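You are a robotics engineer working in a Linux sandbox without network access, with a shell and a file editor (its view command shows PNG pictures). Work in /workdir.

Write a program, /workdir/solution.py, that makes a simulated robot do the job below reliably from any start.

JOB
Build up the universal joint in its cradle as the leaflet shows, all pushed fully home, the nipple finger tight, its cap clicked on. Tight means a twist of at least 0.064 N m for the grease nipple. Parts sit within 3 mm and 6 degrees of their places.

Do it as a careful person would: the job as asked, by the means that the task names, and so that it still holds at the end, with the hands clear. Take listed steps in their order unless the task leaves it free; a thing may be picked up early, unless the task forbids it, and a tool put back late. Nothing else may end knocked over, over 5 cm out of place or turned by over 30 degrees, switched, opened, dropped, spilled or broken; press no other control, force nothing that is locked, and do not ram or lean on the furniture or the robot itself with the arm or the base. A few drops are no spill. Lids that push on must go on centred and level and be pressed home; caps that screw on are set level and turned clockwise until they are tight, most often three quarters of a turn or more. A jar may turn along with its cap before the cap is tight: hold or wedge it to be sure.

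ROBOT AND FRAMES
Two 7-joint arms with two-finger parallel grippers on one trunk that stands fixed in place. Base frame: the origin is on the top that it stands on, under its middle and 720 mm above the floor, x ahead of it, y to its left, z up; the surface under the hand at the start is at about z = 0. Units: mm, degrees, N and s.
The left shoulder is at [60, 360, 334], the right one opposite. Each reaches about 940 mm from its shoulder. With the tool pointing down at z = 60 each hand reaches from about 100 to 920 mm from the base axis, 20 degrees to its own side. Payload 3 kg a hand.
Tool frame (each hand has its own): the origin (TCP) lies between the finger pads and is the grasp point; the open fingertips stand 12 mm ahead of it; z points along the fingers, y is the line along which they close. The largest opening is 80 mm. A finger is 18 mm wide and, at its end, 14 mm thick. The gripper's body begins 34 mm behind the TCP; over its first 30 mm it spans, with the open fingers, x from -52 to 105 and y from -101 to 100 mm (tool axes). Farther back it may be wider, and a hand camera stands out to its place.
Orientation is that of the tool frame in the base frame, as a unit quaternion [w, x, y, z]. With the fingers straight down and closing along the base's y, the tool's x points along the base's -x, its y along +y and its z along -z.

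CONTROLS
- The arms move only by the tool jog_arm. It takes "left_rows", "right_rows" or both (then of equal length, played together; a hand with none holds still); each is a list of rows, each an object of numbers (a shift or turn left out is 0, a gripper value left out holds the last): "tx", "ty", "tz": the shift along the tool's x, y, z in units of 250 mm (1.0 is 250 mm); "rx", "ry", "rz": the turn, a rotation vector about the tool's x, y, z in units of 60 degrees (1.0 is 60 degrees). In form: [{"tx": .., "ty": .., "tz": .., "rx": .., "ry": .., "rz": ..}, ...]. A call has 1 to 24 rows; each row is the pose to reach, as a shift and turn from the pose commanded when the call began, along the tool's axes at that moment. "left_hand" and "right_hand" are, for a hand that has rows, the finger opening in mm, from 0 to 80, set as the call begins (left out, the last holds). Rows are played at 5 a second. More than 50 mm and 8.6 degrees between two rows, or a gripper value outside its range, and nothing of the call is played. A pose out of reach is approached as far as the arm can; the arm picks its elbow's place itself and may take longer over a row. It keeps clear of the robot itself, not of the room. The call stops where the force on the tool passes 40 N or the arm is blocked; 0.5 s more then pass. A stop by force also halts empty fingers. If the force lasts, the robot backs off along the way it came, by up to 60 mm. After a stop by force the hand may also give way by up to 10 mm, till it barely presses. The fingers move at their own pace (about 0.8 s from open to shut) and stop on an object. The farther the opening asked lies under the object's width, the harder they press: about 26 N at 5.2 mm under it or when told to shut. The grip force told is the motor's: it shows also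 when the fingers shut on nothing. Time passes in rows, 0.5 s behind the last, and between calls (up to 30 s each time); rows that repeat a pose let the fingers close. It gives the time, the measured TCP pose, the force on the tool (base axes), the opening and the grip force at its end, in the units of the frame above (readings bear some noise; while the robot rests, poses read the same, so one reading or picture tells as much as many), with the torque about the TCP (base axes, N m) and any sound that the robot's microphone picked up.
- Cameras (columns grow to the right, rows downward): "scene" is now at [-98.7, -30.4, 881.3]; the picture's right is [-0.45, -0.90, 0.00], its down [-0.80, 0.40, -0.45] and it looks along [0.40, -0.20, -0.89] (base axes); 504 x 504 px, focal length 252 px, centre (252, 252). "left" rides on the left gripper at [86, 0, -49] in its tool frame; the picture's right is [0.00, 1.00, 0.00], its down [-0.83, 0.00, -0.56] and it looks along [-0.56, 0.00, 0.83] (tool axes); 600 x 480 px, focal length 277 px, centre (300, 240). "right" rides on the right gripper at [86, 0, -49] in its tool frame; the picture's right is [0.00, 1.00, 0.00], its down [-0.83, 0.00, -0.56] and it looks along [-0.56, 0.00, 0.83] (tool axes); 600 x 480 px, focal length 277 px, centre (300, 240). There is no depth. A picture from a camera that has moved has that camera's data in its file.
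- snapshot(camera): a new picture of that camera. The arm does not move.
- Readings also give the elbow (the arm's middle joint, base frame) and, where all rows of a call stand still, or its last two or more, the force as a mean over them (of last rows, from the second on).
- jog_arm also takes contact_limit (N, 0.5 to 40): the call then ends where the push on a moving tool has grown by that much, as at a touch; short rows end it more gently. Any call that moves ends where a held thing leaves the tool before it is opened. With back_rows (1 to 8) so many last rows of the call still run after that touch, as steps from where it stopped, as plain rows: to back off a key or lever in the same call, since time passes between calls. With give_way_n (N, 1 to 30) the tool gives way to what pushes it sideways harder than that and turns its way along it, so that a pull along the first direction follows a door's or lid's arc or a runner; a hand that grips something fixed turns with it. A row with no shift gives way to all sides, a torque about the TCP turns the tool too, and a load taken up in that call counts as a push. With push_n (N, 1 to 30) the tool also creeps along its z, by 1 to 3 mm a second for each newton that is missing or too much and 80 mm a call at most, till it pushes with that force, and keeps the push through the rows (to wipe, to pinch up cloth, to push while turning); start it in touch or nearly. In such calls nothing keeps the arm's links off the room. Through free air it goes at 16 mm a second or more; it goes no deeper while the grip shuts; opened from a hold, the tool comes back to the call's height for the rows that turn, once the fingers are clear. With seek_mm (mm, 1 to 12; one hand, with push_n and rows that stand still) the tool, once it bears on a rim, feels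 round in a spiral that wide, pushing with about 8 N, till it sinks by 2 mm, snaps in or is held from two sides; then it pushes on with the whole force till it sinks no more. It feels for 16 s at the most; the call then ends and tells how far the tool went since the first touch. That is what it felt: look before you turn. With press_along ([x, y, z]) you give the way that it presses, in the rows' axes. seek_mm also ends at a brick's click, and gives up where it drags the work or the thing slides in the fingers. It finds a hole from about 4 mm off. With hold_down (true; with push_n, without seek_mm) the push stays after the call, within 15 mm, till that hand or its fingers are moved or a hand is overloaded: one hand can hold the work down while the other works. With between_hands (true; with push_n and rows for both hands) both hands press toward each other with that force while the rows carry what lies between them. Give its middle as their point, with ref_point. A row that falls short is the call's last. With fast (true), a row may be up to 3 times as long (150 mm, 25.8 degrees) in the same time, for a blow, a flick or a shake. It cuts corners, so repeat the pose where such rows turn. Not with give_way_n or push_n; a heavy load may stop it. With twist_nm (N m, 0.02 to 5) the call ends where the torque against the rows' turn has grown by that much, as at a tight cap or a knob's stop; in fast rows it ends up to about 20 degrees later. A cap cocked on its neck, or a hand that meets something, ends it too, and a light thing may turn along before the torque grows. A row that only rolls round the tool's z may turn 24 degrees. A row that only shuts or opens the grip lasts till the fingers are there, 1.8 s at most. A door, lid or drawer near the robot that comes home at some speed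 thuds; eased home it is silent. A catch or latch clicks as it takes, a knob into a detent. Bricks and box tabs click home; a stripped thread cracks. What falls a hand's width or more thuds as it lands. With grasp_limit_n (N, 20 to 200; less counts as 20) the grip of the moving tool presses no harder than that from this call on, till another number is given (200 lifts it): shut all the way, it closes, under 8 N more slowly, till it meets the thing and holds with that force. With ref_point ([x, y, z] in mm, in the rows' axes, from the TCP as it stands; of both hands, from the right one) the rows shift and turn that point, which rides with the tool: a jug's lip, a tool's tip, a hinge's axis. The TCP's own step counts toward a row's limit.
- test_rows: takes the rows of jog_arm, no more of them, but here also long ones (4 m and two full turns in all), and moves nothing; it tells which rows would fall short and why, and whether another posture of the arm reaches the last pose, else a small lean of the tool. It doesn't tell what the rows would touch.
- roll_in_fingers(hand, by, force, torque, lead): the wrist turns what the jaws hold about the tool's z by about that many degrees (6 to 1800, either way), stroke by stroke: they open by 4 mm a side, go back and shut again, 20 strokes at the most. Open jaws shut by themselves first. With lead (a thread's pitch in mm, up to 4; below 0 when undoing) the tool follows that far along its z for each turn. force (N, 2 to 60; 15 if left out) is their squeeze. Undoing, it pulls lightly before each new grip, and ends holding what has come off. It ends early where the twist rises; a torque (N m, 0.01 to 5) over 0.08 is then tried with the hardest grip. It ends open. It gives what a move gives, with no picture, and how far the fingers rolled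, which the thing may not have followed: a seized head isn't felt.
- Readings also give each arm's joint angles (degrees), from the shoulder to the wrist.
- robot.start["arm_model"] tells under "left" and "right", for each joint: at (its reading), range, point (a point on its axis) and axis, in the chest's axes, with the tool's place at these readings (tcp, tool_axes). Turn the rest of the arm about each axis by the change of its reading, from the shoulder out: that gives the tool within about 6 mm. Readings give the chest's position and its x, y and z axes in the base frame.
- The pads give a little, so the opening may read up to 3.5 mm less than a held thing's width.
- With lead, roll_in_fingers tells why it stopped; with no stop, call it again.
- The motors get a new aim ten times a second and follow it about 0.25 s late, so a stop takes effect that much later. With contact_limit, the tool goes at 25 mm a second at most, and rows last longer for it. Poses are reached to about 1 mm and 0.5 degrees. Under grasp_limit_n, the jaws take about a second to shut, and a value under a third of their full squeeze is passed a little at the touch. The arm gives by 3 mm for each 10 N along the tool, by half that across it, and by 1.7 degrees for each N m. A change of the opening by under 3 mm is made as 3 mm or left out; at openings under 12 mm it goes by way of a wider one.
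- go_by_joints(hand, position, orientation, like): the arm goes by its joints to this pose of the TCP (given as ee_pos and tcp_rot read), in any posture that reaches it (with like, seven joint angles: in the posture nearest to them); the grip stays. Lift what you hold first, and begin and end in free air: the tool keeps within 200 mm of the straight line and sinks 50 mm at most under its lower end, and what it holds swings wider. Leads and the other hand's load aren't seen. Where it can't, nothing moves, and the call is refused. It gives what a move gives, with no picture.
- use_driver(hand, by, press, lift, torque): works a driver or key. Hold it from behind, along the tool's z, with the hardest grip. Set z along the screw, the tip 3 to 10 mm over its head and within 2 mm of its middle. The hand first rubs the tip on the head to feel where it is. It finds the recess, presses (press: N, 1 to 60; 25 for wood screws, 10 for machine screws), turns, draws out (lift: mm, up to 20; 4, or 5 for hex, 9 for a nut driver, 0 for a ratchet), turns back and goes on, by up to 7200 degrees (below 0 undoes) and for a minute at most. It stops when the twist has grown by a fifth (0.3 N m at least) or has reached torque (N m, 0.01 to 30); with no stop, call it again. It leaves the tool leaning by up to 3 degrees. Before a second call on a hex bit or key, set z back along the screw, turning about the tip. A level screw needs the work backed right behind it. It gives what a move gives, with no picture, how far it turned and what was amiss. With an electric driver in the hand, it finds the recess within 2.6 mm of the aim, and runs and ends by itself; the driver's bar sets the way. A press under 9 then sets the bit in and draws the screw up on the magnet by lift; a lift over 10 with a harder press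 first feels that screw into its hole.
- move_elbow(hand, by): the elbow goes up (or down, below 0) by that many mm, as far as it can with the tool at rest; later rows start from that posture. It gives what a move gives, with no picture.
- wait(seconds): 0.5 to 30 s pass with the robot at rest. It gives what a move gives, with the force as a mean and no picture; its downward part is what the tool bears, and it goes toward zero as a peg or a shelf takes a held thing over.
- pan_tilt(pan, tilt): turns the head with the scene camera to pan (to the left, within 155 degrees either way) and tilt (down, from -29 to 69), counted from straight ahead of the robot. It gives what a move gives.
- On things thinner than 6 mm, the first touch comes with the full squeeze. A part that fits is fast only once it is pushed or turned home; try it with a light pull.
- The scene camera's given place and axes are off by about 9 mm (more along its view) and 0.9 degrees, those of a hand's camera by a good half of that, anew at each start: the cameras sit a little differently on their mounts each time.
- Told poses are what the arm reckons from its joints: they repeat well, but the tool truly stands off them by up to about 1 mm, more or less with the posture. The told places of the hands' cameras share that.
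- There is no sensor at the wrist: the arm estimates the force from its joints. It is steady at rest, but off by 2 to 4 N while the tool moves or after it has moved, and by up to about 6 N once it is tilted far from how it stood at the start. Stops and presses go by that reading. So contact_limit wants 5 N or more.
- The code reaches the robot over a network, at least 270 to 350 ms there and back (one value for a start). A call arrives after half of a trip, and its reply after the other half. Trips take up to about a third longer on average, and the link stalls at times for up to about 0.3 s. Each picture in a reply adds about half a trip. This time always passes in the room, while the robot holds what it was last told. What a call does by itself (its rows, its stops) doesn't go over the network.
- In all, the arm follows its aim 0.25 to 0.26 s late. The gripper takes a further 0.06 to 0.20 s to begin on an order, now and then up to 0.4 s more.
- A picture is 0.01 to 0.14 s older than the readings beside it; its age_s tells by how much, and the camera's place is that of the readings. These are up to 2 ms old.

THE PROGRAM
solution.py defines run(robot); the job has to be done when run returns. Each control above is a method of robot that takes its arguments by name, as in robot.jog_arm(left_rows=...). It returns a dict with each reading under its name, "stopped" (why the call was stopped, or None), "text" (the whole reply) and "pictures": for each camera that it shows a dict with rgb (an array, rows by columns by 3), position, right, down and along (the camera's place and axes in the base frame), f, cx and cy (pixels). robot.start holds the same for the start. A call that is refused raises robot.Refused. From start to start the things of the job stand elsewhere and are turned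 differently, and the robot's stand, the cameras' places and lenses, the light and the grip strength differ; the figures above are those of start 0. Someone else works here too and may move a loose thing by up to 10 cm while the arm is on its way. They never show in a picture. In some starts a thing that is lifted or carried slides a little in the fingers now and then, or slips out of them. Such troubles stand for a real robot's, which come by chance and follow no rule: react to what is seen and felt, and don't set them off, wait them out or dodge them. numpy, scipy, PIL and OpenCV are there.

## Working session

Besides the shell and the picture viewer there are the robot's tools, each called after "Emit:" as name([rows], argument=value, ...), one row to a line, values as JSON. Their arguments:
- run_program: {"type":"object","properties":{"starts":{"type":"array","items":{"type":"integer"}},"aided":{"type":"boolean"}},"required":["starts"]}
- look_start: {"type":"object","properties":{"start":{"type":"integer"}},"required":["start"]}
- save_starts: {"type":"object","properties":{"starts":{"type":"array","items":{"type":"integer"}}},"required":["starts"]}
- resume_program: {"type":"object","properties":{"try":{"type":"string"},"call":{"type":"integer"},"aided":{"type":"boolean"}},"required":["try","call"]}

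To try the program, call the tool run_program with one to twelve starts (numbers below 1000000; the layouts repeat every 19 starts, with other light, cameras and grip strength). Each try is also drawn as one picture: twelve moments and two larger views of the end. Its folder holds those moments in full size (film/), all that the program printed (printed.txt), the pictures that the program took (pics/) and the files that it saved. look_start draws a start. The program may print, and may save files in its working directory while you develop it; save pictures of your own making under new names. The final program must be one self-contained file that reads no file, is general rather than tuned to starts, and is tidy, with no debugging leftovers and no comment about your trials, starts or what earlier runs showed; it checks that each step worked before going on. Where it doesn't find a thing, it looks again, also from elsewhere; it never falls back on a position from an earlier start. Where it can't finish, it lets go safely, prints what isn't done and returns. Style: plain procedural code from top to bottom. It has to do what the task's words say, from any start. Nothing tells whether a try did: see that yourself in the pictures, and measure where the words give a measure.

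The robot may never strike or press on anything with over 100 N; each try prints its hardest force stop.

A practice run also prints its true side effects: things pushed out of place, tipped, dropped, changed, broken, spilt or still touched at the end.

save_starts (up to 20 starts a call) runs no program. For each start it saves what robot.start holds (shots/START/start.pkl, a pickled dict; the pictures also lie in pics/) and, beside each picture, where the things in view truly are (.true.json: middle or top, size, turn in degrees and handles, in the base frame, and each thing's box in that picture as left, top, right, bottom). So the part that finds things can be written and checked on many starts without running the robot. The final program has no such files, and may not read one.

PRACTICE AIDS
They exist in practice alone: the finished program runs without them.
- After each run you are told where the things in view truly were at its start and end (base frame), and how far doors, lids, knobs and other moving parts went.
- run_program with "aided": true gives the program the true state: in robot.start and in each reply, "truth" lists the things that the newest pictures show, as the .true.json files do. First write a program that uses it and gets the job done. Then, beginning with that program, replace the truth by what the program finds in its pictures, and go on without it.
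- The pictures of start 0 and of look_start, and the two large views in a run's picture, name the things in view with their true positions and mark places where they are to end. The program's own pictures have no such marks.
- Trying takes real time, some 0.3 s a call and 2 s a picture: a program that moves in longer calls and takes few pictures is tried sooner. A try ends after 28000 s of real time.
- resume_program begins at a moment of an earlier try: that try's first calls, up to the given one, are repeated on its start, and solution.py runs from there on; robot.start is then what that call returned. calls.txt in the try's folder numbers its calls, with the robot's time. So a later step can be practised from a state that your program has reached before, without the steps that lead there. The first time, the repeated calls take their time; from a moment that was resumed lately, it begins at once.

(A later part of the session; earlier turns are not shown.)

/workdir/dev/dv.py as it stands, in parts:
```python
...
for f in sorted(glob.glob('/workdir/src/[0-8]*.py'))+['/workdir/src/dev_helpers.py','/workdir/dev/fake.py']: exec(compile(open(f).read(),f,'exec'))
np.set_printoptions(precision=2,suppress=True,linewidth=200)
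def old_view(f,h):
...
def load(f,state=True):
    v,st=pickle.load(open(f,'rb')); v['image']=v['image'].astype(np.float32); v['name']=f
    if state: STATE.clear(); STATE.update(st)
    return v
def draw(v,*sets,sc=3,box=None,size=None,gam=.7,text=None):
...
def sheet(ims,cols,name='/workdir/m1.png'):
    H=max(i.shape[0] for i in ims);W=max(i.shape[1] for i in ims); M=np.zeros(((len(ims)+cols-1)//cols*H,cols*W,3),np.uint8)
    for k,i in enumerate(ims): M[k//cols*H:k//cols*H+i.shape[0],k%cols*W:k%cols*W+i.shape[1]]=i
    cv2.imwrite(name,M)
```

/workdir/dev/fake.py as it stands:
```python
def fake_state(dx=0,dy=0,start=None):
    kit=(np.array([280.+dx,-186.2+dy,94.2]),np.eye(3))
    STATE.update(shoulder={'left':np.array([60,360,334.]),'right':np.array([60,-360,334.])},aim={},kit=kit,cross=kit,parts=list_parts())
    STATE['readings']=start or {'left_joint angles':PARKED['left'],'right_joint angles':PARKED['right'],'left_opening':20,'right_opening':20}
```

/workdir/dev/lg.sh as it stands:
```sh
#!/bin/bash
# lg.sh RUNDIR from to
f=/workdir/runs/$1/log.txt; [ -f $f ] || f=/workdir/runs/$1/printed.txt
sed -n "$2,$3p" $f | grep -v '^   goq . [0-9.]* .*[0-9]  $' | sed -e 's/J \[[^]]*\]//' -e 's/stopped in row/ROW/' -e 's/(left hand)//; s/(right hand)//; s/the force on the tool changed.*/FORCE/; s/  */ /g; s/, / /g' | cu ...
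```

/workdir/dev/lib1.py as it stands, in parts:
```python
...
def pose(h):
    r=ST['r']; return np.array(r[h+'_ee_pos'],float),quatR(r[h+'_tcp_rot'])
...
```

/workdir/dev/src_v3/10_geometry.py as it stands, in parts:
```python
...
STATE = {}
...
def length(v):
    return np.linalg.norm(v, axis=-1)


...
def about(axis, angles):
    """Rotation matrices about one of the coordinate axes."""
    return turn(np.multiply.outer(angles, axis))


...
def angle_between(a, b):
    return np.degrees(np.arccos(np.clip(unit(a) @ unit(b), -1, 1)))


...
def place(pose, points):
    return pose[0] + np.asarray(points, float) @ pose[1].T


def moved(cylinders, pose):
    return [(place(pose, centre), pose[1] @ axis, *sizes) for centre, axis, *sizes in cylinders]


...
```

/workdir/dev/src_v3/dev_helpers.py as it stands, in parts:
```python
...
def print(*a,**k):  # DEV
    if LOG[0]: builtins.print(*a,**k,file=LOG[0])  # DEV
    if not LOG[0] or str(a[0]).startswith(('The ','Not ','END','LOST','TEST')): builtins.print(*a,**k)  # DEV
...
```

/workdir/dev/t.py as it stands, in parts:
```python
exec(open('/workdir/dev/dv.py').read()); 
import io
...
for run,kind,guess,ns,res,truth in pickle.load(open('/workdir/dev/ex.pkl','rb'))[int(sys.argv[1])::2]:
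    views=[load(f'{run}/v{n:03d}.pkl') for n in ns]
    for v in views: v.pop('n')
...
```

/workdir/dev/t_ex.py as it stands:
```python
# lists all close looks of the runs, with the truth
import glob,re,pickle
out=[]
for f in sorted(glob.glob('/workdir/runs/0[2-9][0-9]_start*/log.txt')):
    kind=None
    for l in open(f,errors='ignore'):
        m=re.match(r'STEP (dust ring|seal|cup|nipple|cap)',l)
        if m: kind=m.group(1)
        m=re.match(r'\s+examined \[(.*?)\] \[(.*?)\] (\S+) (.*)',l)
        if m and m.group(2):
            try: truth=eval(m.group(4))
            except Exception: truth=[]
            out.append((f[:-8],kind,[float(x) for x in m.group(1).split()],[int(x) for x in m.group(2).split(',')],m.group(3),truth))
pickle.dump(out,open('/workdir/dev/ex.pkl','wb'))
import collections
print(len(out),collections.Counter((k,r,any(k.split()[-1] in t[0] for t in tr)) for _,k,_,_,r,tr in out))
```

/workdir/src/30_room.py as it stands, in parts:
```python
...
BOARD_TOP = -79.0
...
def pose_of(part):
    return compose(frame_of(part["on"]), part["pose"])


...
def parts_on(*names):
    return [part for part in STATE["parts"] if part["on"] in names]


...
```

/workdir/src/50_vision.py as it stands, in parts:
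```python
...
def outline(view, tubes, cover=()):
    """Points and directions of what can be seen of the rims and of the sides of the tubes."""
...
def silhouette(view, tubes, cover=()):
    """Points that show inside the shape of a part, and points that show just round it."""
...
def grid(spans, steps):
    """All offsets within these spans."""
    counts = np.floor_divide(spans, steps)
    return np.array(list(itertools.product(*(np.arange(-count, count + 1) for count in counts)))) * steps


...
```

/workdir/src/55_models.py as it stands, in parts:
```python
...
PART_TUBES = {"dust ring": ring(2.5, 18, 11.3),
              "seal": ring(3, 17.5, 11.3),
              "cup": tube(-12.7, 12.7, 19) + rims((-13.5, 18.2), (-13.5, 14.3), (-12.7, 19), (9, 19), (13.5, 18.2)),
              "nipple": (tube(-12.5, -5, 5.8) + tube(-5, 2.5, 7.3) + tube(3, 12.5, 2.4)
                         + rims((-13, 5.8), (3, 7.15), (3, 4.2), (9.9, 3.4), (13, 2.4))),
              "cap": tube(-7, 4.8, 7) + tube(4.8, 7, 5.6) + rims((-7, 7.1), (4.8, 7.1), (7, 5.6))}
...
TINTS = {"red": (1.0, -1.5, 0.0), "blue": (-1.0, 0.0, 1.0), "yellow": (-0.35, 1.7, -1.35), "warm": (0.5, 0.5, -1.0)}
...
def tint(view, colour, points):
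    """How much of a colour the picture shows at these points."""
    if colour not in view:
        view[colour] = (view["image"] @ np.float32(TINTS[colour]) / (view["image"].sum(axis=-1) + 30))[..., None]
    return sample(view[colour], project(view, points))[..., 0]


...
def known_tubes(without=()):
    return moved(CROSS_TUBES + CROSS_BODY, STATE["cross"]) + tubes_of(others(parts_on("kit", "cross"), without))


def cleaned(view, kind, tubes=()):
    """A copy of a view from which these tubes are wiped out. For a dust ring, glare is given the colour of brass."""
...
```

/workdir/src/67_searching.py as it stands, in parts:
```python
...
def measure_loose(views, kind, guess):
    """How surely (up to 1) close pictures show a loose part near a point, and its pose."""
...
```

```bash
cd /workdir; python3 dev/t_ex.py; cat > dev/t_loose.py <<'EOF'
# t_loose.py kind [pos|neg] : measure_loose on the saved close looks
exec(open('/workdir/dev/dv.py').read())
import builtins,io,contextlib
kinds=sys.argv[1].split(','); which=sys.argv[2] if len(sys.argv)>2 else 'pos'; every=int(sys.argv[3]) if len(sys.argv)>3 else 1
ims=[]
E=[e for e in pickle.load(open('/workdir/dev/ex.pkl','rb')) if e[1].split()[-1] in kinds]
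def shown(*a,**k): pass
cnt=0
for run,kind,guess,ns,_,truth in E:
    vs=[load(f'{run}/v{n:03d}.pkl') for n in ns]
    known=[pose_of(p)[0] for p in parts_on('kit','cross')]
    tr=[t for t in truth if kind.split()[-1] in t[0] and 'washer' not in t[0] and all(length(np.array(t[1])-k)>8 for k in known) and length((np.array(t[1])-guess)[:2])<25]
    if bool(tr)!=(which=='pos'): continue
    cnt+=1
    if cnt%every: continue
    t=time.time()
    with contextlib.redirect_stdout(io.StringIO()) as o: q,pose=measure_loose(vs,kind,np.array(guess))
    s=''
    if tr:
        ax=about(Z,tr[0][2])@about(X,tr[0][3])@Z; a=angle_between(ax,pose[1][:,2])
        s=f'err {length(pose[0]-tr[0][1]):.1f} ang {min(a,180-a):.0f}{"" if a<90 else " rev"} tilt {tr[0][3]}'
    builtins.print(run[-13:].split('/')[-1],kind,ns,f'q {q:.2f}',s,f'{time.time()-t:.1f}s',o.getvalue().strip().split('\n')[-1].split(']',2)[-1])
    v=vs[len(vs)//2]; ims.append(draw(v,outline(v,moved(PART_TUBES[kind],pose))[0],size=200,text=f'{run[-11:].replace("_start",":")} {ns[0]} {q:.2f}'))
if ims: sheet(ims,7)
EOF
python3 dev/t_loose.py cup pos
```

```text
231 Counter({('cup', 'None', False): 62, ('seal', 'None', True): 36, ('seal', 'None', False): 23, ('dust ring', 'None', True): 19, ('seal', 'False', False): 16, ('cup', 'False', False): 14, ('seal', 'True', True): 13, ('dust ring', 'None', False): 13, ('cup', 'None', True): 6, ('dust ring', 'True', True): 4, ('cup', 'True', False): 3, ('nipple', 'True', True): 3, ('nipple', 'True', False): 3, ('dust ring', 'False', False): 3, ('seal', 'False', True): 2, ('nipple', 'False', False): 2, ('cap', 'True', False): 2, ('cap', 'None', False): 2, ('dust ring', 'False', True): 1, ('dust ring', 'True', False): 1, ('seal', 'True', False): 1, ('nipple', 'None', True): 1, ('cap',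 'None', True): 1})
035_start19 cup [184, 185, 186] q 0.76 err 1.3 ang 0 rev tilt 90 5.1s  [0.81 0.76 0.63] [1 1 1]
035_start25 cup [170, 171, 172] q 0.42 err 6.6 ang 70 rev tilt 90 5.1s  [0.42 0.51 0.38] [1 1 1]
035_start25 cup [272, 273, 274] q 0.34 err 17.8 ang 83 tilt 90 5.0s  [0.41 0.34 0.32] [1 1 1]
035_start30 cup [91, 92, 93] q 0.67 err 1.6 ang 1 rev tilt 90 5.3s  [0.74 0.49 0.67] [1 1 1]
035_start30 cup [116, 117, 118] q 0.76 err 1.7 ang 0 rev tilt 180 5.1s  [0.71 0.76 0.86] [1 1 1]
```

```bash
cd /workdir; cat > dev/t_steel.py <<'EOF'
exec(open('/workdir/dev/dv.py').read())
import builtins
for run in sorted(glob.glob('/workdir/runs/025_start*')+glob.glob('/workdir/runs/03[45]_start*')):
    out=[]
    _=load(f'{run}/v009.pkl'); st=dict(STATE)
    for n in (1,5):
        v=load(f'{run}/v{n:03d}.pkl',False)
        for p in parts_on('kit'):
            if p['kind']=='cup':
                a,b=silhouette(v,moved(PART_TUBES['cup'],pose_of(p)))
                if len(a)>50 and len(b)>50: out.append((np.percentile(tint(v,'warm',a),[25,50,75]),np.percentile(tint(v,'warm',b),[25,50,75])))
    v=load(f'{run}/v001.pkl',False)
    brd=np.percentile(tint(v,'warm',place(STATE['kit'],grid((40,60,0),4)+[100,0,BOARD_TOP])),[5,50,95])
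    tab=np.percentile(tint(v,'warm',place(STATE['kit'],grid((20,60,0),4)+[200,0,BOARD_TOP-15])),[5,50,95])
    builtins.print(run[-13:],len(out),np.mean([o[0] for o in out],0).round(3),np.mean([o[1] for o in out],0).round(3),'board',brd.round(3),'table',tab.round(3))
EOF
sed -i 's/precision=2/precision=3/' dev/dv.py; python3 dev/t_steel.py
```

```text
s/025_start19 8 [0.013 0.046 0.073] [0.096 0.128 0.142] board [0.104 0.118 0.133] table [0.006 0.053 0.076]
s/025_start21 8 [0.025 0.063 0.095] [0.117 0.152 0.172] board [0.123 0.138 0.155] table [0.021 0.063 0.109]
s/025_start22 8 [0.01  0.04  0.066] [0.09  0.131 0.144] board [0.103 0.116 0.133] table [0.012 0.053 0.082]
s/025_start23 8 [0.025 0.05  0.081] [0.097 0.135 0.158] board [0.133 0.144 0.158] table [0.025 0.076 0.093]
s/025_start26 8 [0.019 0.053 0.078] [0.102 0.137 0.16 ] board [0.111 0.125 0.141] table [0.008 0.056 0.078]
s/025_start28 8 [0.025 0.052 0.081] [0.11  0.147 0.161] board [0.105 0.121 0.14 ] table [0.018 0.057 0.099]
s/025_start29 8 [0.02  0.051 0.073] [0.101 0.14  0.158] board [0.108 0.129 0.146] table [0.021 0.058 0.096]
s/025_start30 8 [0.016 0.049 0.087] [0.103 0.143 0.161] board [0.11  0.124 0.142] table [0.014 0.058 0.08 ]
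s/025_start32 8 [0.034 0.069 0.105] [0.131 0.173 0.199] board [0.119 0.14  0.156] table [0.025 0.071 0.104]
s/025_start33 8 [0.018 0.049 0.071] [0.099 0.141 0.155] board [0.097 0.112 0.131] table [0.008 0.044 0.08 ]
s/025_start34 8 [0.025 0.066 0.095] [0.114 0.148 0.165] board [0.11  0.124 0.147] table [0.011 0.061 0.084]
s/025_start35 8 [0.033 0.076 0.107] [0.13  0.159 0.18 ] board [0.134 0.147 0.165] table [0.035 0.081 0.112]Traceback (most recent call last):
  File "/workdir/dev/t_steel.py", line 5, in <module>
    _=load(f'{run}/v009.pkl'); st=dict(STATE)
  File "<string>", line 11, in load
FileNotFoundError: [Errno 2] No such file or directory: '/workdir/runs/034_start1048/v009.pkl'
```

```bash
cd /workdir; cat > dev/t_paint.py <<'EOF'
exec(open('/workdir/dev/dv.py').read())
ims=[]
for run,ns in (('035_start25',(170,171,173,174)),('035_start19',(184,186,187,188)),('035_start30',(91,92,116,112))):
    for n in ns:
        v=load(f'/workdir/runs/{run}/v{n:03d}.pkl'); b=cleaned(v,'cup',known_tubes())
        im=b['image']; w=cv2.GaussianBlur(im@np.float32(TINTS['warm'])/(im.sum(-1)+30),(0,0),1)
        k=np.interp(w,(0.08,0.115),(1,0))[...,None]
        b['image']=np.float32(im*k+(1-k)*np.array([120,70,20]))
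        ims.append(draw(b,sc=.55))
sheet(ims,4)
EOF
python3 dev/t_paint.py
```

```text
(no output)
```

View /workdir/m1.png

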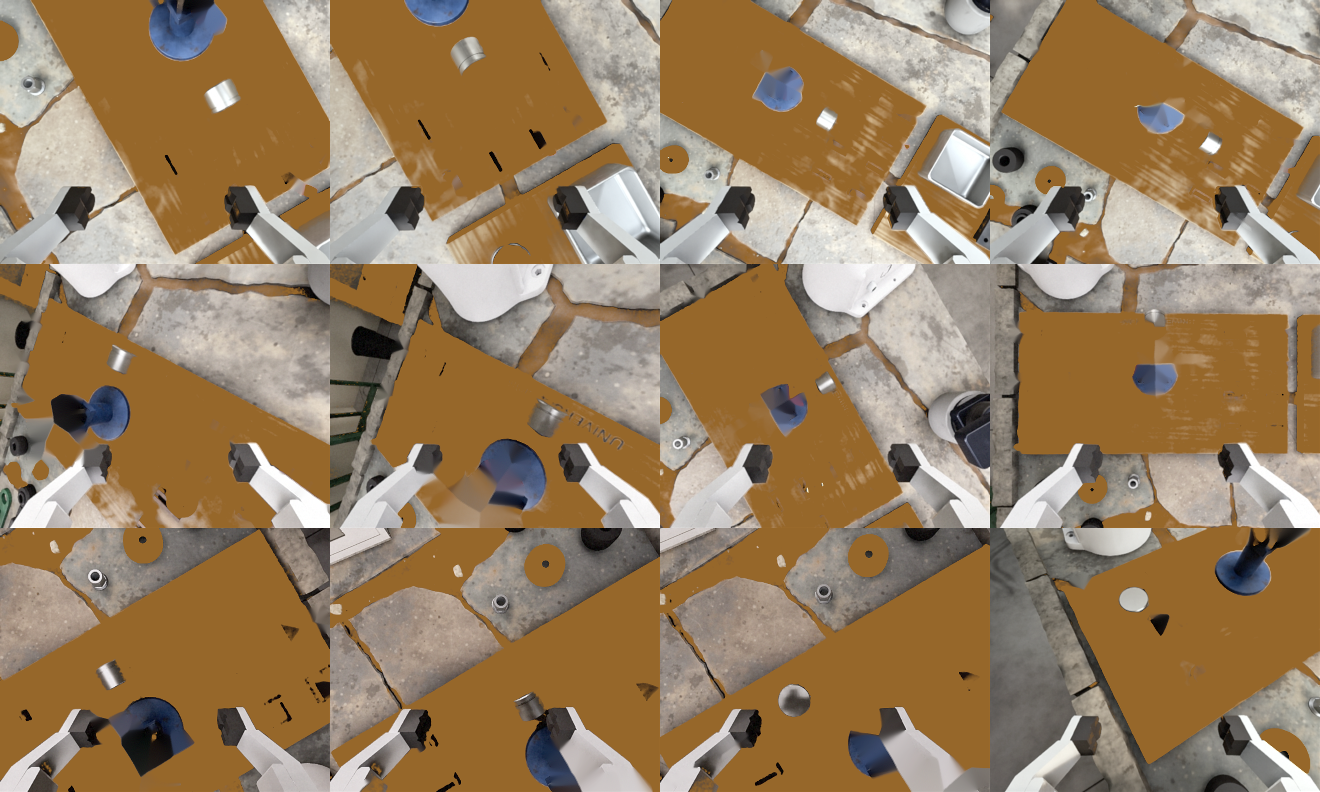

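```bash
cd /workdir; ls shots | tr '\n' ' '; ls shots/0/pics; python3 - <<'EOF'
import json,glob,numpy as np,collections
D=collections.defaultdict(list)
for s in range(19):
    T={}
    for f in glob.glob(f'/workdir/shots/{s}/pics/*.true.json'):
        j=json.load(open(f)); j=j if isinstance(j,list) else j.get('things',j)
        for t in j: T[(t['name'],tuple(np.round(t.get('centre') or t.get('top'))))]=t
    c=[np.array(t['centre']) for t in T.values() if t['name']=='lorry joint cross'][0]
    for t in T.values():
        p=np.array(t.get('centre') or t.get('top'))-c*[1,1,0]
        D[t['name']].append((s,p.round().astype(int).tolist(),t.get('size')))
for n,v in D.items():
    P=np.array([x[1] for x in v]); print(f'{n:32s}',len(v),P.min(0),P.max(0),v[0][2])
EOF
```

```text
0 1 10 11 12 13 14 15 16 17 18 19 2 20 21 23 3 4 5 6 7 8 9 000_left.json
000_left.png
000_left.true.json
000_right.json
000_right.png
000_right.true.json
000_scene.json
000_scene.png
000_scene.true.jsonTraceback (most recent call last):
  File "<stdin>", line 8, in <module>
IndexError: list index out of range
```

```bash
cd /workdir; python3 - <<'EOF'
import json,glob,numpy as np,collections
D=collections.defaultdict(list)
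for s in range(19):
    T={}
    for f in glob.glob(f'/workdir/shots/{s}/pics/*.true.json'):
        j=json.load(open(f)); j=j if isinstance(j,list) else j.get('things',j)
        for t in j: T[(t['name'],tuple(np.round(t.get('centre') or t.get('top'))))]=t
    c=[np.array(t['centre']) for t in T.values() if 'joint cross' in t['name']]
    if not c: print(s,'no cross', {t['name'] for t in T.values()}); continue
    c=c[0]
    for t in T.values():
        p=np.array(t.get('centre') or t.get('top'))-c*[1,1,0]
        D[t['name']].append((s,p.round().astype(int).tolist(),t.get('size')))
for n,v in D.items():
    P=np.array([x[1] for x in v]); print(f'{n:32s}',len(v),P.min(0),P.max(0),v[0][2])
EOF
```

```text
0 no cross {'pebble', 'rubber seal', 'grease nipple', 'dust cap', 'dust ring', 'needle cup', 'leaflet'}
1 no cross set()
3 no cross set()
5 no cross set()
6 no cross set()
8 no cross set()
11 no cross set()
12 no cross set()
13 no cross set()
14 no cross set()
15 no cross {'filter cover', 'rubber seal', 'grease nipple', 'new filter element', 'dust cap', 'dust ring', 'wing nut', 'needle cup'}
16 no cross set()
17 no cross set()
18 no cross set()
needle cup                       17 [ -65 -229   34] [  20 -149   34] [38.0, 38.0, 27.0]
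dust ring                        16 [-75 149  33] [ 99 149  33] [36.0, 36.0, 5.0]
rubber seal                      13 [-75 228  33] [ 99 229  33] [35.0, 35.0, 6.0]
grease nipple                    5 [ 105 -150   33] [ 105 -150   33] [17.0, 15.0, 26.0]
dust cap                         4 [  60 -222    7] [169  26  22] [14.0, 14.0, 14.0]
leaflet                          2 [470 217 133] [473 239 133] [420.0, 193.0, 265.0]
lorry joint cross                5 [ 0  0 94] [ 0  0 94] [128.0, 128.0, 34.0]
pebble                           6 [320 159   4] [325 220   5] [16.0, 14.0, 9.0]
new filter element               5 [ 90 352  50] [ 90 352  50] [52.0, 52.0, 70.0]
wing nut                         3 [ 20 527 157] [ 20 527 157] [49.0, 21.0, 24.0]
copper washer                    1 [ 20 527 143] [ 20 527 143] [30.0, 29.0, 5.0]
filter cover                     2 [ 20 527 106] [ 20 527 106] [80.0, 80.0, 69.0]
scrap tin                        1 [-40 352  33] [-40 352  33] [110.0, 100.0, 35.0]
```

View /workdir/start0/pics/000_scene.png

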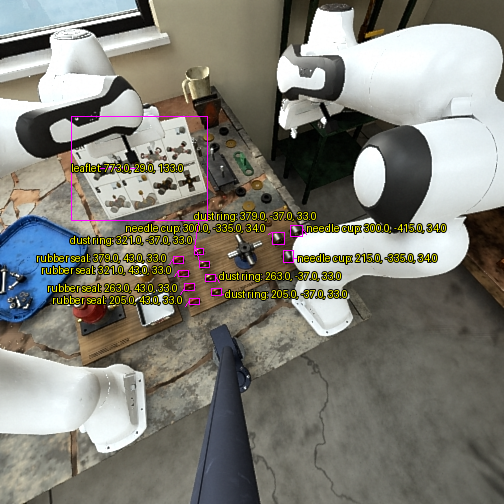

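```bash
cd /workdir; dev/lg.sh 035_start19 492 526 200 | head -24; echo; dev/lg.sh 035_start25 129 238 200 | grep -v "refused" | cut -c1-200 | head -90
```

```text
 resting v91 dust ring [ 279.38 -255.84 33.76] [ 0.01 1.01 -0.02] [ 0.02 1. -0.01] support 0.82 contrast 0.89
 jog r 916.9 [281.6 -254.1 43.4] e [-0.4 -0.5 0.1 0.3] F [0.0 0.4 -0.5] op 48.8 0.0 
 jog r 918.6 [281.6 -254.1 43.4] e [-0.4 -0.5 0.1 0.3] F [0.0 0.4 -0.5] op 34.6 36.9 
 jog r 921.1 [294.2 -280.8 101.1] e [0.5 -0.0 -0.5 0.3] F [0.9 0.5 -0.5] op 34.6 37.5 
TEST dust ring [-0. -1. -0.] False 708 calls 462
 begin right merit 0.75 at [320.9 -35.9 46.6] z [-0.5 -0. -0.86] x [-0.86 -0. 0.5 ]
 held v92 dust ring [ 0.19 -0.19 0.59] [ 0. 0.1 -0. ] 0.69
 jog r 930.3 [321.8 -35.3 57.6] e [0.4 0.4 -0.4 0.2] F [0.5 1.1 -0.4] op 34.6 36.8 
 jog r 933.8 [323.1 -35.4 53.8] e [1.7 0.3 9.8 0.2] F [-0.9 0.7 0.8] op 34.6 37.3 ROW 14 : FORCE
 jog r 936.6 [352.6 -35.2 106.0] e [-0.6 -0.0 0.3 0.0] F [0.1 1.7 -1.2] op 45.5 0.1 
 share seal 
 [[1.15 1.25 1.32 1.14]
 [1.15 1.26 1.31 1.13]
 [1.09 1.18 1.21 1.1 ]
 [0.94 1.09 1.08 0.98]]
STEP seal [-1. -0. -0.] None kit 936.6 calls 469
 plan [-1. -0. -0.] 24 1.15
 begin left merit 1.14 at [322.7 22.5 40.2] z [-0. -0. -1.] x [ 0. 1. -0.]
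 resting v93 seal [321.83 44.06 33.15] [-0.93 -0.01 -0.03] [ 1. -0.01 -0.02] support 0.91 contrast 0.77
 jog l 951.0 [322.0 22.3 40.7] e [0.2 -0.2 0.5 0.2] F [-1.1 1.1 0.9] op 18.2 0.0 
 jog l 952.6 [321.9 22.4 40.6] e [0.1 -0.1 0.4 0.2] F [-1.1 1.2 0.9] op 5.6 37.3 
 jog l 954.7 [323.4 22.4 115.4] e [0.0 -0.1 0.3 0.2] F [-0.7 1.9 -1.7] op 5.6 36.8 
STEP seal [-1. -0. -0.] [-1. -0. -0.] left 954.7 calls 478
 begin left merit 0.92 at [ 210.3 -163. 103.4] z [-0. 0. -1.] x [ 0. -1. -0.]

TEST drop dust ring seat [ -0. -72. -0.] -> [([5.0 -54.0 -73.0] 149.0 168)]
 taken to 71.04 
 jog l 208.7 [309.6 -307.4 161.0] e [-0.0 -0.2 0.6 0.1] F [0.3 -0.6 1.6] op 12.0 0.0 
STEP dust ring [-0. -1. -0.] [-0. -1. -0.] None 208.7 calls 107
 begin left merit 0.98 at [ 300.9 -170.7 298. ] z [ 0.28 -0.48 -0.83] x [ 0.41 -0.72 0.56]
 kit [ 330.67 -234. 94.1 ] [-0.07 0.11 -0.02] [0.73]
 begin left merit 0.96 at [ 305.1 -176.8 188.1] z [ 0.28 -0.48 -0.83] x [ 0.41 -0.72 0.56]
 jog l 223.1 [304.8 -176.8 188.3] e [-0.3 0.0 0.2 0.1] F [-1.3 -1.1 1.6] op 79.9 0.0 
 cross v27 [ 330.07 -235.2 94.34] [-0.01 0.01 -0.34] 0.8
 seated v27 dust ring [-0. -1. -0.] 64.01 tilt 0.2 support 0.39 contrast -0.01
 begin right merit 0.88 at [ 314.3 -283.1 132.5] z [-0.48 -0.28 -0.83] x [-0.72 -0.41 0.56]
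 jog r 240.9 [314.2 -283.3 132.3] e [-0.1 -0.2 -0.2 0.3] F [-1.3 1.5 3.4] op 79.9 0.1 
 jog r 243.8 [386.2 -361.2 132.6] e [-0.1 0.1 0.1 0.2] F [0.1 2.9 2.1] op 79.9 0.0 
 jog r 246.6 [454.2 -279.7 132.5] e [-0.1 -0.2 0.0 0.2] F [-2.2 1.2 1.8] op 79.9 0.0 
 examined [ 331. -307. 25.] [28 29 30] None [('dust ring' [335.0 -289.0 21.0] 149.0 168)]
 loose dust ring [ 334.6 -288.7 20. ] [ 0.01 -0.17 0.99] [0.8 0.8 0.8] [0.84 0.95 0.87]
 begin right merit 0.93 at [ 323.9 -300.6 127.4] z [-0.56 0. -0.83] x [-0.83 0. 0.56]
 jog r 261.1 [323.8 -300.6 127.1] e [-0.1 -0.0 -0.3 0.2] F [0.1 1.9 2.2] op 79.9 0.0 
 jog r 263.9 [401.1 -373.6 126.8] e [-0.6 -0.6 -0.6 0.2] F [-2.1 1.9 1.9] op 79.9 0.0 
 jog r 266.8 [462.8 -286.2 127.3] e [-0.3 0.0 -0.1 0.2] F [-1.8 0.1 3.5] op 79.9 0.0 
 examined [ 335. -289. 20.] [31 32 33] None [('dust ring' [335.0 -289.0 21.0] 149.0 168)]
 loose dust ring [ 334.7 -288.1 20.1] [ 0.01 -0.16 0.99] [0.82 0.76 0.78] [0.83 0.95 0.86]
STEP dust ring [-0. -1. -0.] [-0. -1. -0.] kit 266.8 calls 137
 plan [-0. -1. -0.] 0 -2
STEP dust ring [-0. -1. -0.] [-0. -1. -0.] None 266.8 calls 137
 begin right merit 0.98 at [ 392. -206.4 311.7] z [-0.48 -0.28 -0.83] x [-0.72 -0.41 0.56]
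 kit [ 328.8 -235.52 94.2 ] [-0.08 0.11 -0.27] [0.81]
 begin right merit 0.82 at [ 338.1 -344. 109.1] z [-0.68 0.39 -0.62] x [-0.53 0.31 0.79]
 jog r 290.6 [338.0 -343.8 109.3] e [-0.1 0.2 0.2 0.1] F [-0.3 3.0 2.3] op 79.9 0.0 
 jog r 293.4 [414.7 -417.6 108.7] e [-0.2 -0.1 -0.4 0.1] F [-0.7 2.9 2.4] op 79.9 0.1 
 jog r 296.2 [477.3 -331.8 109.4] e [-0.2 -0.3 0.3 0.1] F [-0.9 1.7 2.7] op 79.9 0.0 
 examined [ 333. -289. 25.] [35 36 37] None []
 loose dust ring [ 334.6 -287.8 20.4] [ 0.04 -0.18 0.98] [0.93 0.81 0.74] [0.88 0.9 0.86]
STEP dust ring [-0. -1. -0.] [-0. -1. -0.] kit 296.2 calls 149
 plan [-0. -1. -0.] 0 -2
STEP dust ring [-0. -1. -0.] [-0. -1. -0.] None 296.2 calls 149
 begin right merit 0.97 at [ 368.3 -178.9 311.8] z [-0.28 -0.48 -0.83] x [-0.41 -0.72 0.56]
 kit [ 328.93 -236.28 94.25] [-0.08 0.11 -0.32] [0.77]
 begin left merit 0.90 at [ 302.7 -246.3 120.1] z [-0.28 -0.48 -0.83] x [-0.41 -0.72 0.56]
 jog l 330.5 [303.1 -246.1 120.6] e [0.4 0.2 0.5 0.0] F [0.1 -1.0 1.7] op 79.9 0.1 
 jog l 333.3 [382.2 -316.8 120.4] e [0.3 0.4 0.3 0.1] F [-0.4 -0.6 2.1] op 79.9 0.1 
 jog l 336.2 [442.2 -229.0 120.2] e [0.5 0.4 0.1 0.2] F [-0.7 -1.4 2.1] op 79.9 0.1 
 examined [ 335. -289. 25.] [39 40 41] None [('dust ring' [335.0 -289.0 21.0] 149.0 168)]
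 loose dust ring [ 335.3 -288.6 19.7] [ 0.04 -0.2 0.98] [0.8 0.88 0.73] [0.83 0.84 0.85]
STEP dust ring [-0. -1. -0.] [-0. -1. -0.] kit 336.2 calls 166
 plan [-0. -1. -0.] 0 -2
STEP dust ring [-0. -1. -0.] [-0. -1. -0.] None 336.2 calls 166
 begin left merit 0.92 at [ 400.3 -242.8 299.3] z [-0.56 0. -0.83] x [-0.83 0. 0.56]
 kit [ 329.42 -235.97 94.28] [-0.08 0.11 -0.1 ] [0.75]
 begin left merit 0.75 at [ 286.4 -294.9 137.4] z [-0.15 -0.09 -0.98] x [-0.85 -0.49 0.17]
 jog l 362.7 [286.8 -294.8 137.7] e [0.4 0.1 0.3 0.1] F [-0.9 -0.8 1.7] op 79.9 0.0 
 jog l 365.5 [367.3 -364.4 137.5] e [0.4 -0.0 0.1 0.1] F [-1.1 -0.2 2.0] op 79.9 0.1 
 jog l 368.3 [425.6 -275.2 137.8] e [0.5 0.2 0.4 0.1] F [0.1 -2.1 1.5] op 79.9 0.1 
 examined [ 336. -288. 25.] [43 44 45] None [('dust ring' [335.0 -289.0 21.0] 149.0 168)]
 loose dust ring [ 335.2 -288.3 19.6] [ 0.03 -0.2 0.98] [0.78 0.78 0.92] [0.79 0.9 0.85]
STEP dust ring [-0. -1. -0.] [-0. -1. -0.] kit 368.3 calls 179
 plan [-0. -1. -0.] 0 -2
STEP dust ring [-0. -1. -0.] [-0. -1. -0.] None 368.3 calls 179
 begin right merit 0.95 at [ 385.5 -274.5 311.9] z [-0.48 0.28 -0.83] x [-0.72 0.41 0.56]
 kit [ 329.27 -233.53 94.34] [-0.08 0.11 -0.26] [0.8]
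 begin right merit 0.76 at [ 306.1 -374.4 109.2] z [-0.39 0.68 -0.62] x [-0.31 0.53 0.79]
 jog r 400.2 [305.9 -374.5 109.0] e [-0.2 -0.1 -0.2 0.3] F [1.6 1.7 1.3] op 79.9 0.0 
 jog r 403.1 [385.7 -445.0 109.3] e [0.1 -0.2 0.1 0.3] F [-1.0 2.4 0.9] op 79.9 0.0 
 jog r 406.0 [444.6 -356.8 108.9] e [-0.3 -0.2 -0.3 0.3] F [0.4 0.8 2.6] op 79.9 0.1 
 examined [ 335. -286. 25.] [47 48 49] None []
 loose dust ring [ 335.4 -287.6 20.4] [ 0.04 -0.19 0.98] [0.72 0.86 0.75] [0.9 0.88 0.9 ]
STEP dust ring [-0. -1. -0.] [-0. -1. -0.] kit 406.0 calls 196
 plan [-0. -1. -0.] 0 -2
STEP dust ring [-0. -1. -0.] [-0. -1. -0.] None 406.0 calls 196
 begin right merit 0.95 at [ 335.3 -165.7 311.9] z [-0. -0.56 -0.83] x [-0. -0.83 0.56]
 kit [ 329.69 -236.86 94.4 ] [-0.09 0.11 -0.23] [0.76]
 begin right merit 0.77 at [ 338.9 -273.9 120.7] z [-0.58 -0.31 -0.75] x [-0.21 -0.84 0.51]
 jog r 429.9 [339.0 -273.4 120.2] e [0.1 0.5 -0.5 0.3] F [-0.1 1.0 3.2] op 79.9 0.1 
 jog r 432.7 [419.0 -344.3 120.6] e [0.3 -0.3 -0.1 0.1] F [-1.6 3.7 3.2] op 79.9 0.1 
 jog r 435.5 [477.6 -255.4 120.1] e [-0.1 0.2 -0.6 0.1] F [-1.7 2.3 2.3] op 79.9 0.0 
 examined [ 336. -291. 25.] [51 52 53] None [('dust ring' [335.0 -289.0 21.0] 149.0 168)]
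 loose dust ring [ 334.6 -289. 20.5] [ 0.05 -0.18 0.98] [0.93 0.86 0.78] [0.92 0.86 0.88]
STEP dust ring [-0. -1. -0.] [-0. -1. -0.] kit 435.5 calls 208
 plan [-0. -1. -0.] 0 -2
TEST dust ring [-0. -1. -0.] False 258 calls 208
```

```bash
cd /workdir; cat > dev/cmp.sh <<'EOF'
#!/bin/bash
# compact story: cmp.sh RUN from to
/workdir/dev/lg.sh $1 $2 $3 400 | python3 -c "
import sys,re
L=[l.strip() for l in sys.stdin]
for i,l in enumerate(L):
    if l.startswith('STEP'): print('S',re.sub(r'\[.*\] ','',l[5:]).split(' calls')[0],end=' | ' if ' None ' in l[-25:] else '\n')
    elif l.startswith(('TEST','The','LOST','plan','taken','pushed','Not','END')): print('  ',l[:110])
    elif l.startswith('loose'): print('  ',l[6:110])
    elif l.startswith('begin') and any(x.startswith(('resting','held')) or x.startswith('jog') and 'op 79' not in x and 'op 80' not in x for x in L[i+1:i+2]): print('  ',l[6:100])
    elif l.startswith(('resting','held','seated')): print('     ',l[:120])
    elif 'FORCE' in l or 'stopped' in l: print('      ',l[:130])
"
EOF
chmod +x dev/cmp.sh; dev/cmp.sh 035_start19 526 926
```

```text
   TEST drop seal lift [ 42. 229. 13.] -> [([36.0 229.0 -59.0] -97.0 106)]
S seal None 959.4 |    seal [318. 43.7 34.2] [ 0.96 -0. 0.27] [0.67 0.76 0.97] [0.88 0.91 0.82]
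S seal kit 987.2
   plan [-1. -0. -0.] 6 0.38
   left merit 0.38 at [313.5 58.9 50.5] z [ 0.24 0.5 -0.83] x [ 0.13 -0.87 -0.48]
      resting v98 seal [318.54 48.56 34.25] [0.55 4.88 0.01] [ 0.96 -0.03 0.27] support 0.89 contrast 0.78
S seal left 1020.1
   left merit 0.97 at [ 209.5 -206.1 103. ] z [-0. -0. -1.] x [ 0. 1. -0.]
      held v99 seal 1 [-0.18 -0. -0.16] 0.86 [0.28 0.16]
      held v100 seal 1 [0.01 0. 0.01] 0.99 [0.29 0.16]
       jog l 1036.8 [214.3 -207.1 100.7] e [-9.5 -0.7 -0.3 0.3] F [-1.0 0.5 0.4] op 5.3 36.8 ROW 16 : FORCE
   taken to 66.51
S seal left 1039.8
   left merit 0.87 at [ 209.8 -203.9 106.3] z [-0. -0.26 -0.97] x [ 0. 0.97 -0.26]
      held v101 seal 1 [0.12 0. 0.11] 1.0 [0.29 0.14]
      held v102 seal 1 [-0.1 -0. -0.09] 0.86 [0.29 0.15]
       jog l 1051.7 [214.0 -205.4 106.2] e [-9.6 -0.8 0.2 0.5] F [-1.0 0.9 0.1] op 5.3 37.1 ROW 15 : FORCE
   taken to 66.62
S seal None left 1054.8
   left merit 0.85 at [322. 64.4 43.1] z [ 0. 0. -1.] x [-0. -1. -0.]
S seal None None 1073.8 |    seal [321.4 42.6 33.4] [-1. 0.02 0. ] [0.56 0.94 0.55] [0.91 0.86 0.76]
   seal [319.9 46.2 32.7] [-0.99 0.1 0.11] [0.54 0.7 0.42] [0.67 0.66 0.62]
   seal [321.4 42.2 30.6] [ 1. -0.02 0.02] [0.66 0.88 0.71] [0.79 0.9 0.86]
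S seal None kit 1183.6
   plan [-1. -0. -0.] 18 0.86
   left merit 0.83 at [320.8 20.7 37.6] z [ 0.02 -0. -1. ] x [ 0.02 1. -0. ]
      resting v117 seal [321.65 41.1 30.63] [ 0.29 -1.15 0.04] [ 1. -0.02 0. ] support 0.97 contrast 0.80
S seal left 1210.2
   left merit 0.85 at [ 210.2 -167. 106.1] z [ 0. 0.26 -0.97] x [ 0.01 -0.97 -0.26]
      held v118 seal 1 [-0.4 -0. -0.35] 1.0 [0.27 0.14]
      held v119 seal 1 [-0.07 -0. -0.06] 0.86 [0.28 0.14]
   taken to 57.05
      seated v120 seal [-1. -0. -0.] 57.36 tilt 1.1 support 0.80 contrast 0.97
S seal cross 1232.6
       jog l 1246.6 [229.9 -186.0 97.6] e [-3.0 0.1 -0.4 0.1] F [-1.1 1.4 -0.4] op 26.4 0.2 ROW 18 : FORCE
   pushed to 39.66 [-1.1 1.4 -0.4]
      seated v122 seal [-1. -0. -0.] 37.35 tilt 0.4 support 0.86 contrast 0.36
   TEST seal [-1. -0. -0.] cross 312 calls 614
S seal None kit 1248.8
   plan [-0. -1. -0.] 24 1.29
   left merit 1.29 at [381.2 22.2 40.2] z [-0. -0. -1.] x [ 0. 1. -0.]
      resting v123 seal [379.66 44.4 33.19] [-1.59 0.56 -0.01] [ 1. -0.02 -0.03] support 0.95 contrast 0.77
S seal left 1261.9
   left merit 0.96 at [ 260.5 -256.6 101.5] z [-0. 0. -1.] x [ 1. 0.01 -0. ]
      held v124 seal 1 [-0.41 -0. -0.36] 1.0 [0.28 0.14]
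      held v125 seal 1 [-0.06 -0. -0.05] 1.0 [0.28 0.14]
   The seal has slipped out of the fingers.
   TEST drop seal seat [ 1. -71. -0.] -> [([4.0 -70.0 -62.0] -180.0 90)]
   taken to 70.55
S seal None 1278.7 |       seated v127 seal [-0. -1. -0.] 63.81 tilt 0.1 support 0.19 contrast -0.03
   seal [ 286.8 -253.9 33.4] [-0. -1. 0.] [0.49 0.58 0.64] [0.86 0.93 0.93]
   seal [ 280. -184.1 109.9] [-0.15 -0.11 0.98] [0.62 0.66 0.6 ] [ 0. -0. 0.]
   seal [ 228.3 -235.5 42.9] [ 0.96 -0.04 0.28] [0.39 0.73 0.17] [ 0. -0. 0.]
   seal [ 240.1 -407. 34.1] [-0.96 -0.05 0.28] [0.37 0.45 0.47] [-0.09 0.13 0.23]
   seal [301.9 -27.2 20.3] [-0.16 0.04 0.99] [0.61 0.67 0.8 ] [ 0.06 0. -0.03]
   seal [381.1 -38. 29.7] [-0.95 -0. 0.31] [0.82 0.75 0.45] [0.33 0.33 0.09]
   seal [ 240.2 -417.5 33.4] [ 1. -0.02 0. ] [0.66 0.36 0.31] [-0. 0.03 0.08]
   seal [322.4 44. 34.3] [-0.99 0.01 0.15] [0.49 0.86 0.34] [0.14 0.17 0.04]
   seal [ 229.2 -341.2 37.2] [0.61 0.23 0.75] [0.11 0.2 0.39] [0.01 0.03 0.09]
   seal [ 285.5 -254.1 33.4] [ 0.03 -1. 0. ] [0.73 0.76 0.71] [0.95 0.93 0.96]
   seal [ 286. -254.8 33.4] [-0. -1. 0.] [0.63 0.79 0.76] [0.89 0.97 0.99]
S seal kit 1662.9
   plan None 65 0.03
   left merit 0.03 at [ 286. -253. 39.9] z [ 0. 0.5 -0.87] x [0. 0.87 0.5 ]
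      resting v171 seal [ 285.54 -254.23 33.37] [-0.44 0.52 0. ] [-0. -1. -0.01] support 0.54 contrast 0.77
S seal None left 1687.8
   left merit 0.74 at [379.6 42.3 43.6] z [-0.5 0.22 -0.84] x [-0.87 -0.13 0.48]
       jog l 1701.7 [379.4 42.6 43.6] e [-0.2 0.3 3.0 0.2] F [0.2 3.5 2.5] op 24.4 2.9 ROW 24 : FORCE
S seal None None 1704.5 |    seal [378.9 44.9 33.4] [1. 0.02 0. ] [0.62 0.67 0.58] [0.87 0.87 0.86]
S seal None kit 1724.6
   plan [-0. -1. -0.] 24 1.0
   left merit 1.00 at [378.5 66.5 40.4] z [ 0. 0. -1.] x [ 0.02 -1. -0. ]
      resting v176 seal [379.16 42.64 33.48] [ 0.29 -2.25 0.04] [ 1. -0. 0.] support 0.98 contrast 0.81
S seal left 1746.5
   left merit 0.97 at [ 303.1 -254.8 103. ] z [-0. 0. -1.] x [-1. -0.01 0. ]
      held v177 seal 1 [-0.13 -0. -0.11] 1.0 [0.29 0.1 ]
      held v178 seal 1 [-0.08 -0. -0.07] 1.0 [0.3 0.1]
   taken to 57.06
      seated v179 seal [-0. -1. -0.] 55.86 tilt 0.5 support 0.90 contrast 0.88
S seal cross 1768.5
   pushed to 36.69 [-1.8 0.5 1. ]
      seated v181 seal [-0. -1. -0.] 40.12 tilt 0.6 support 0.55 contrast 0.45
   TEST seal [-0. -1. -0.] cross 536 calls 866
```

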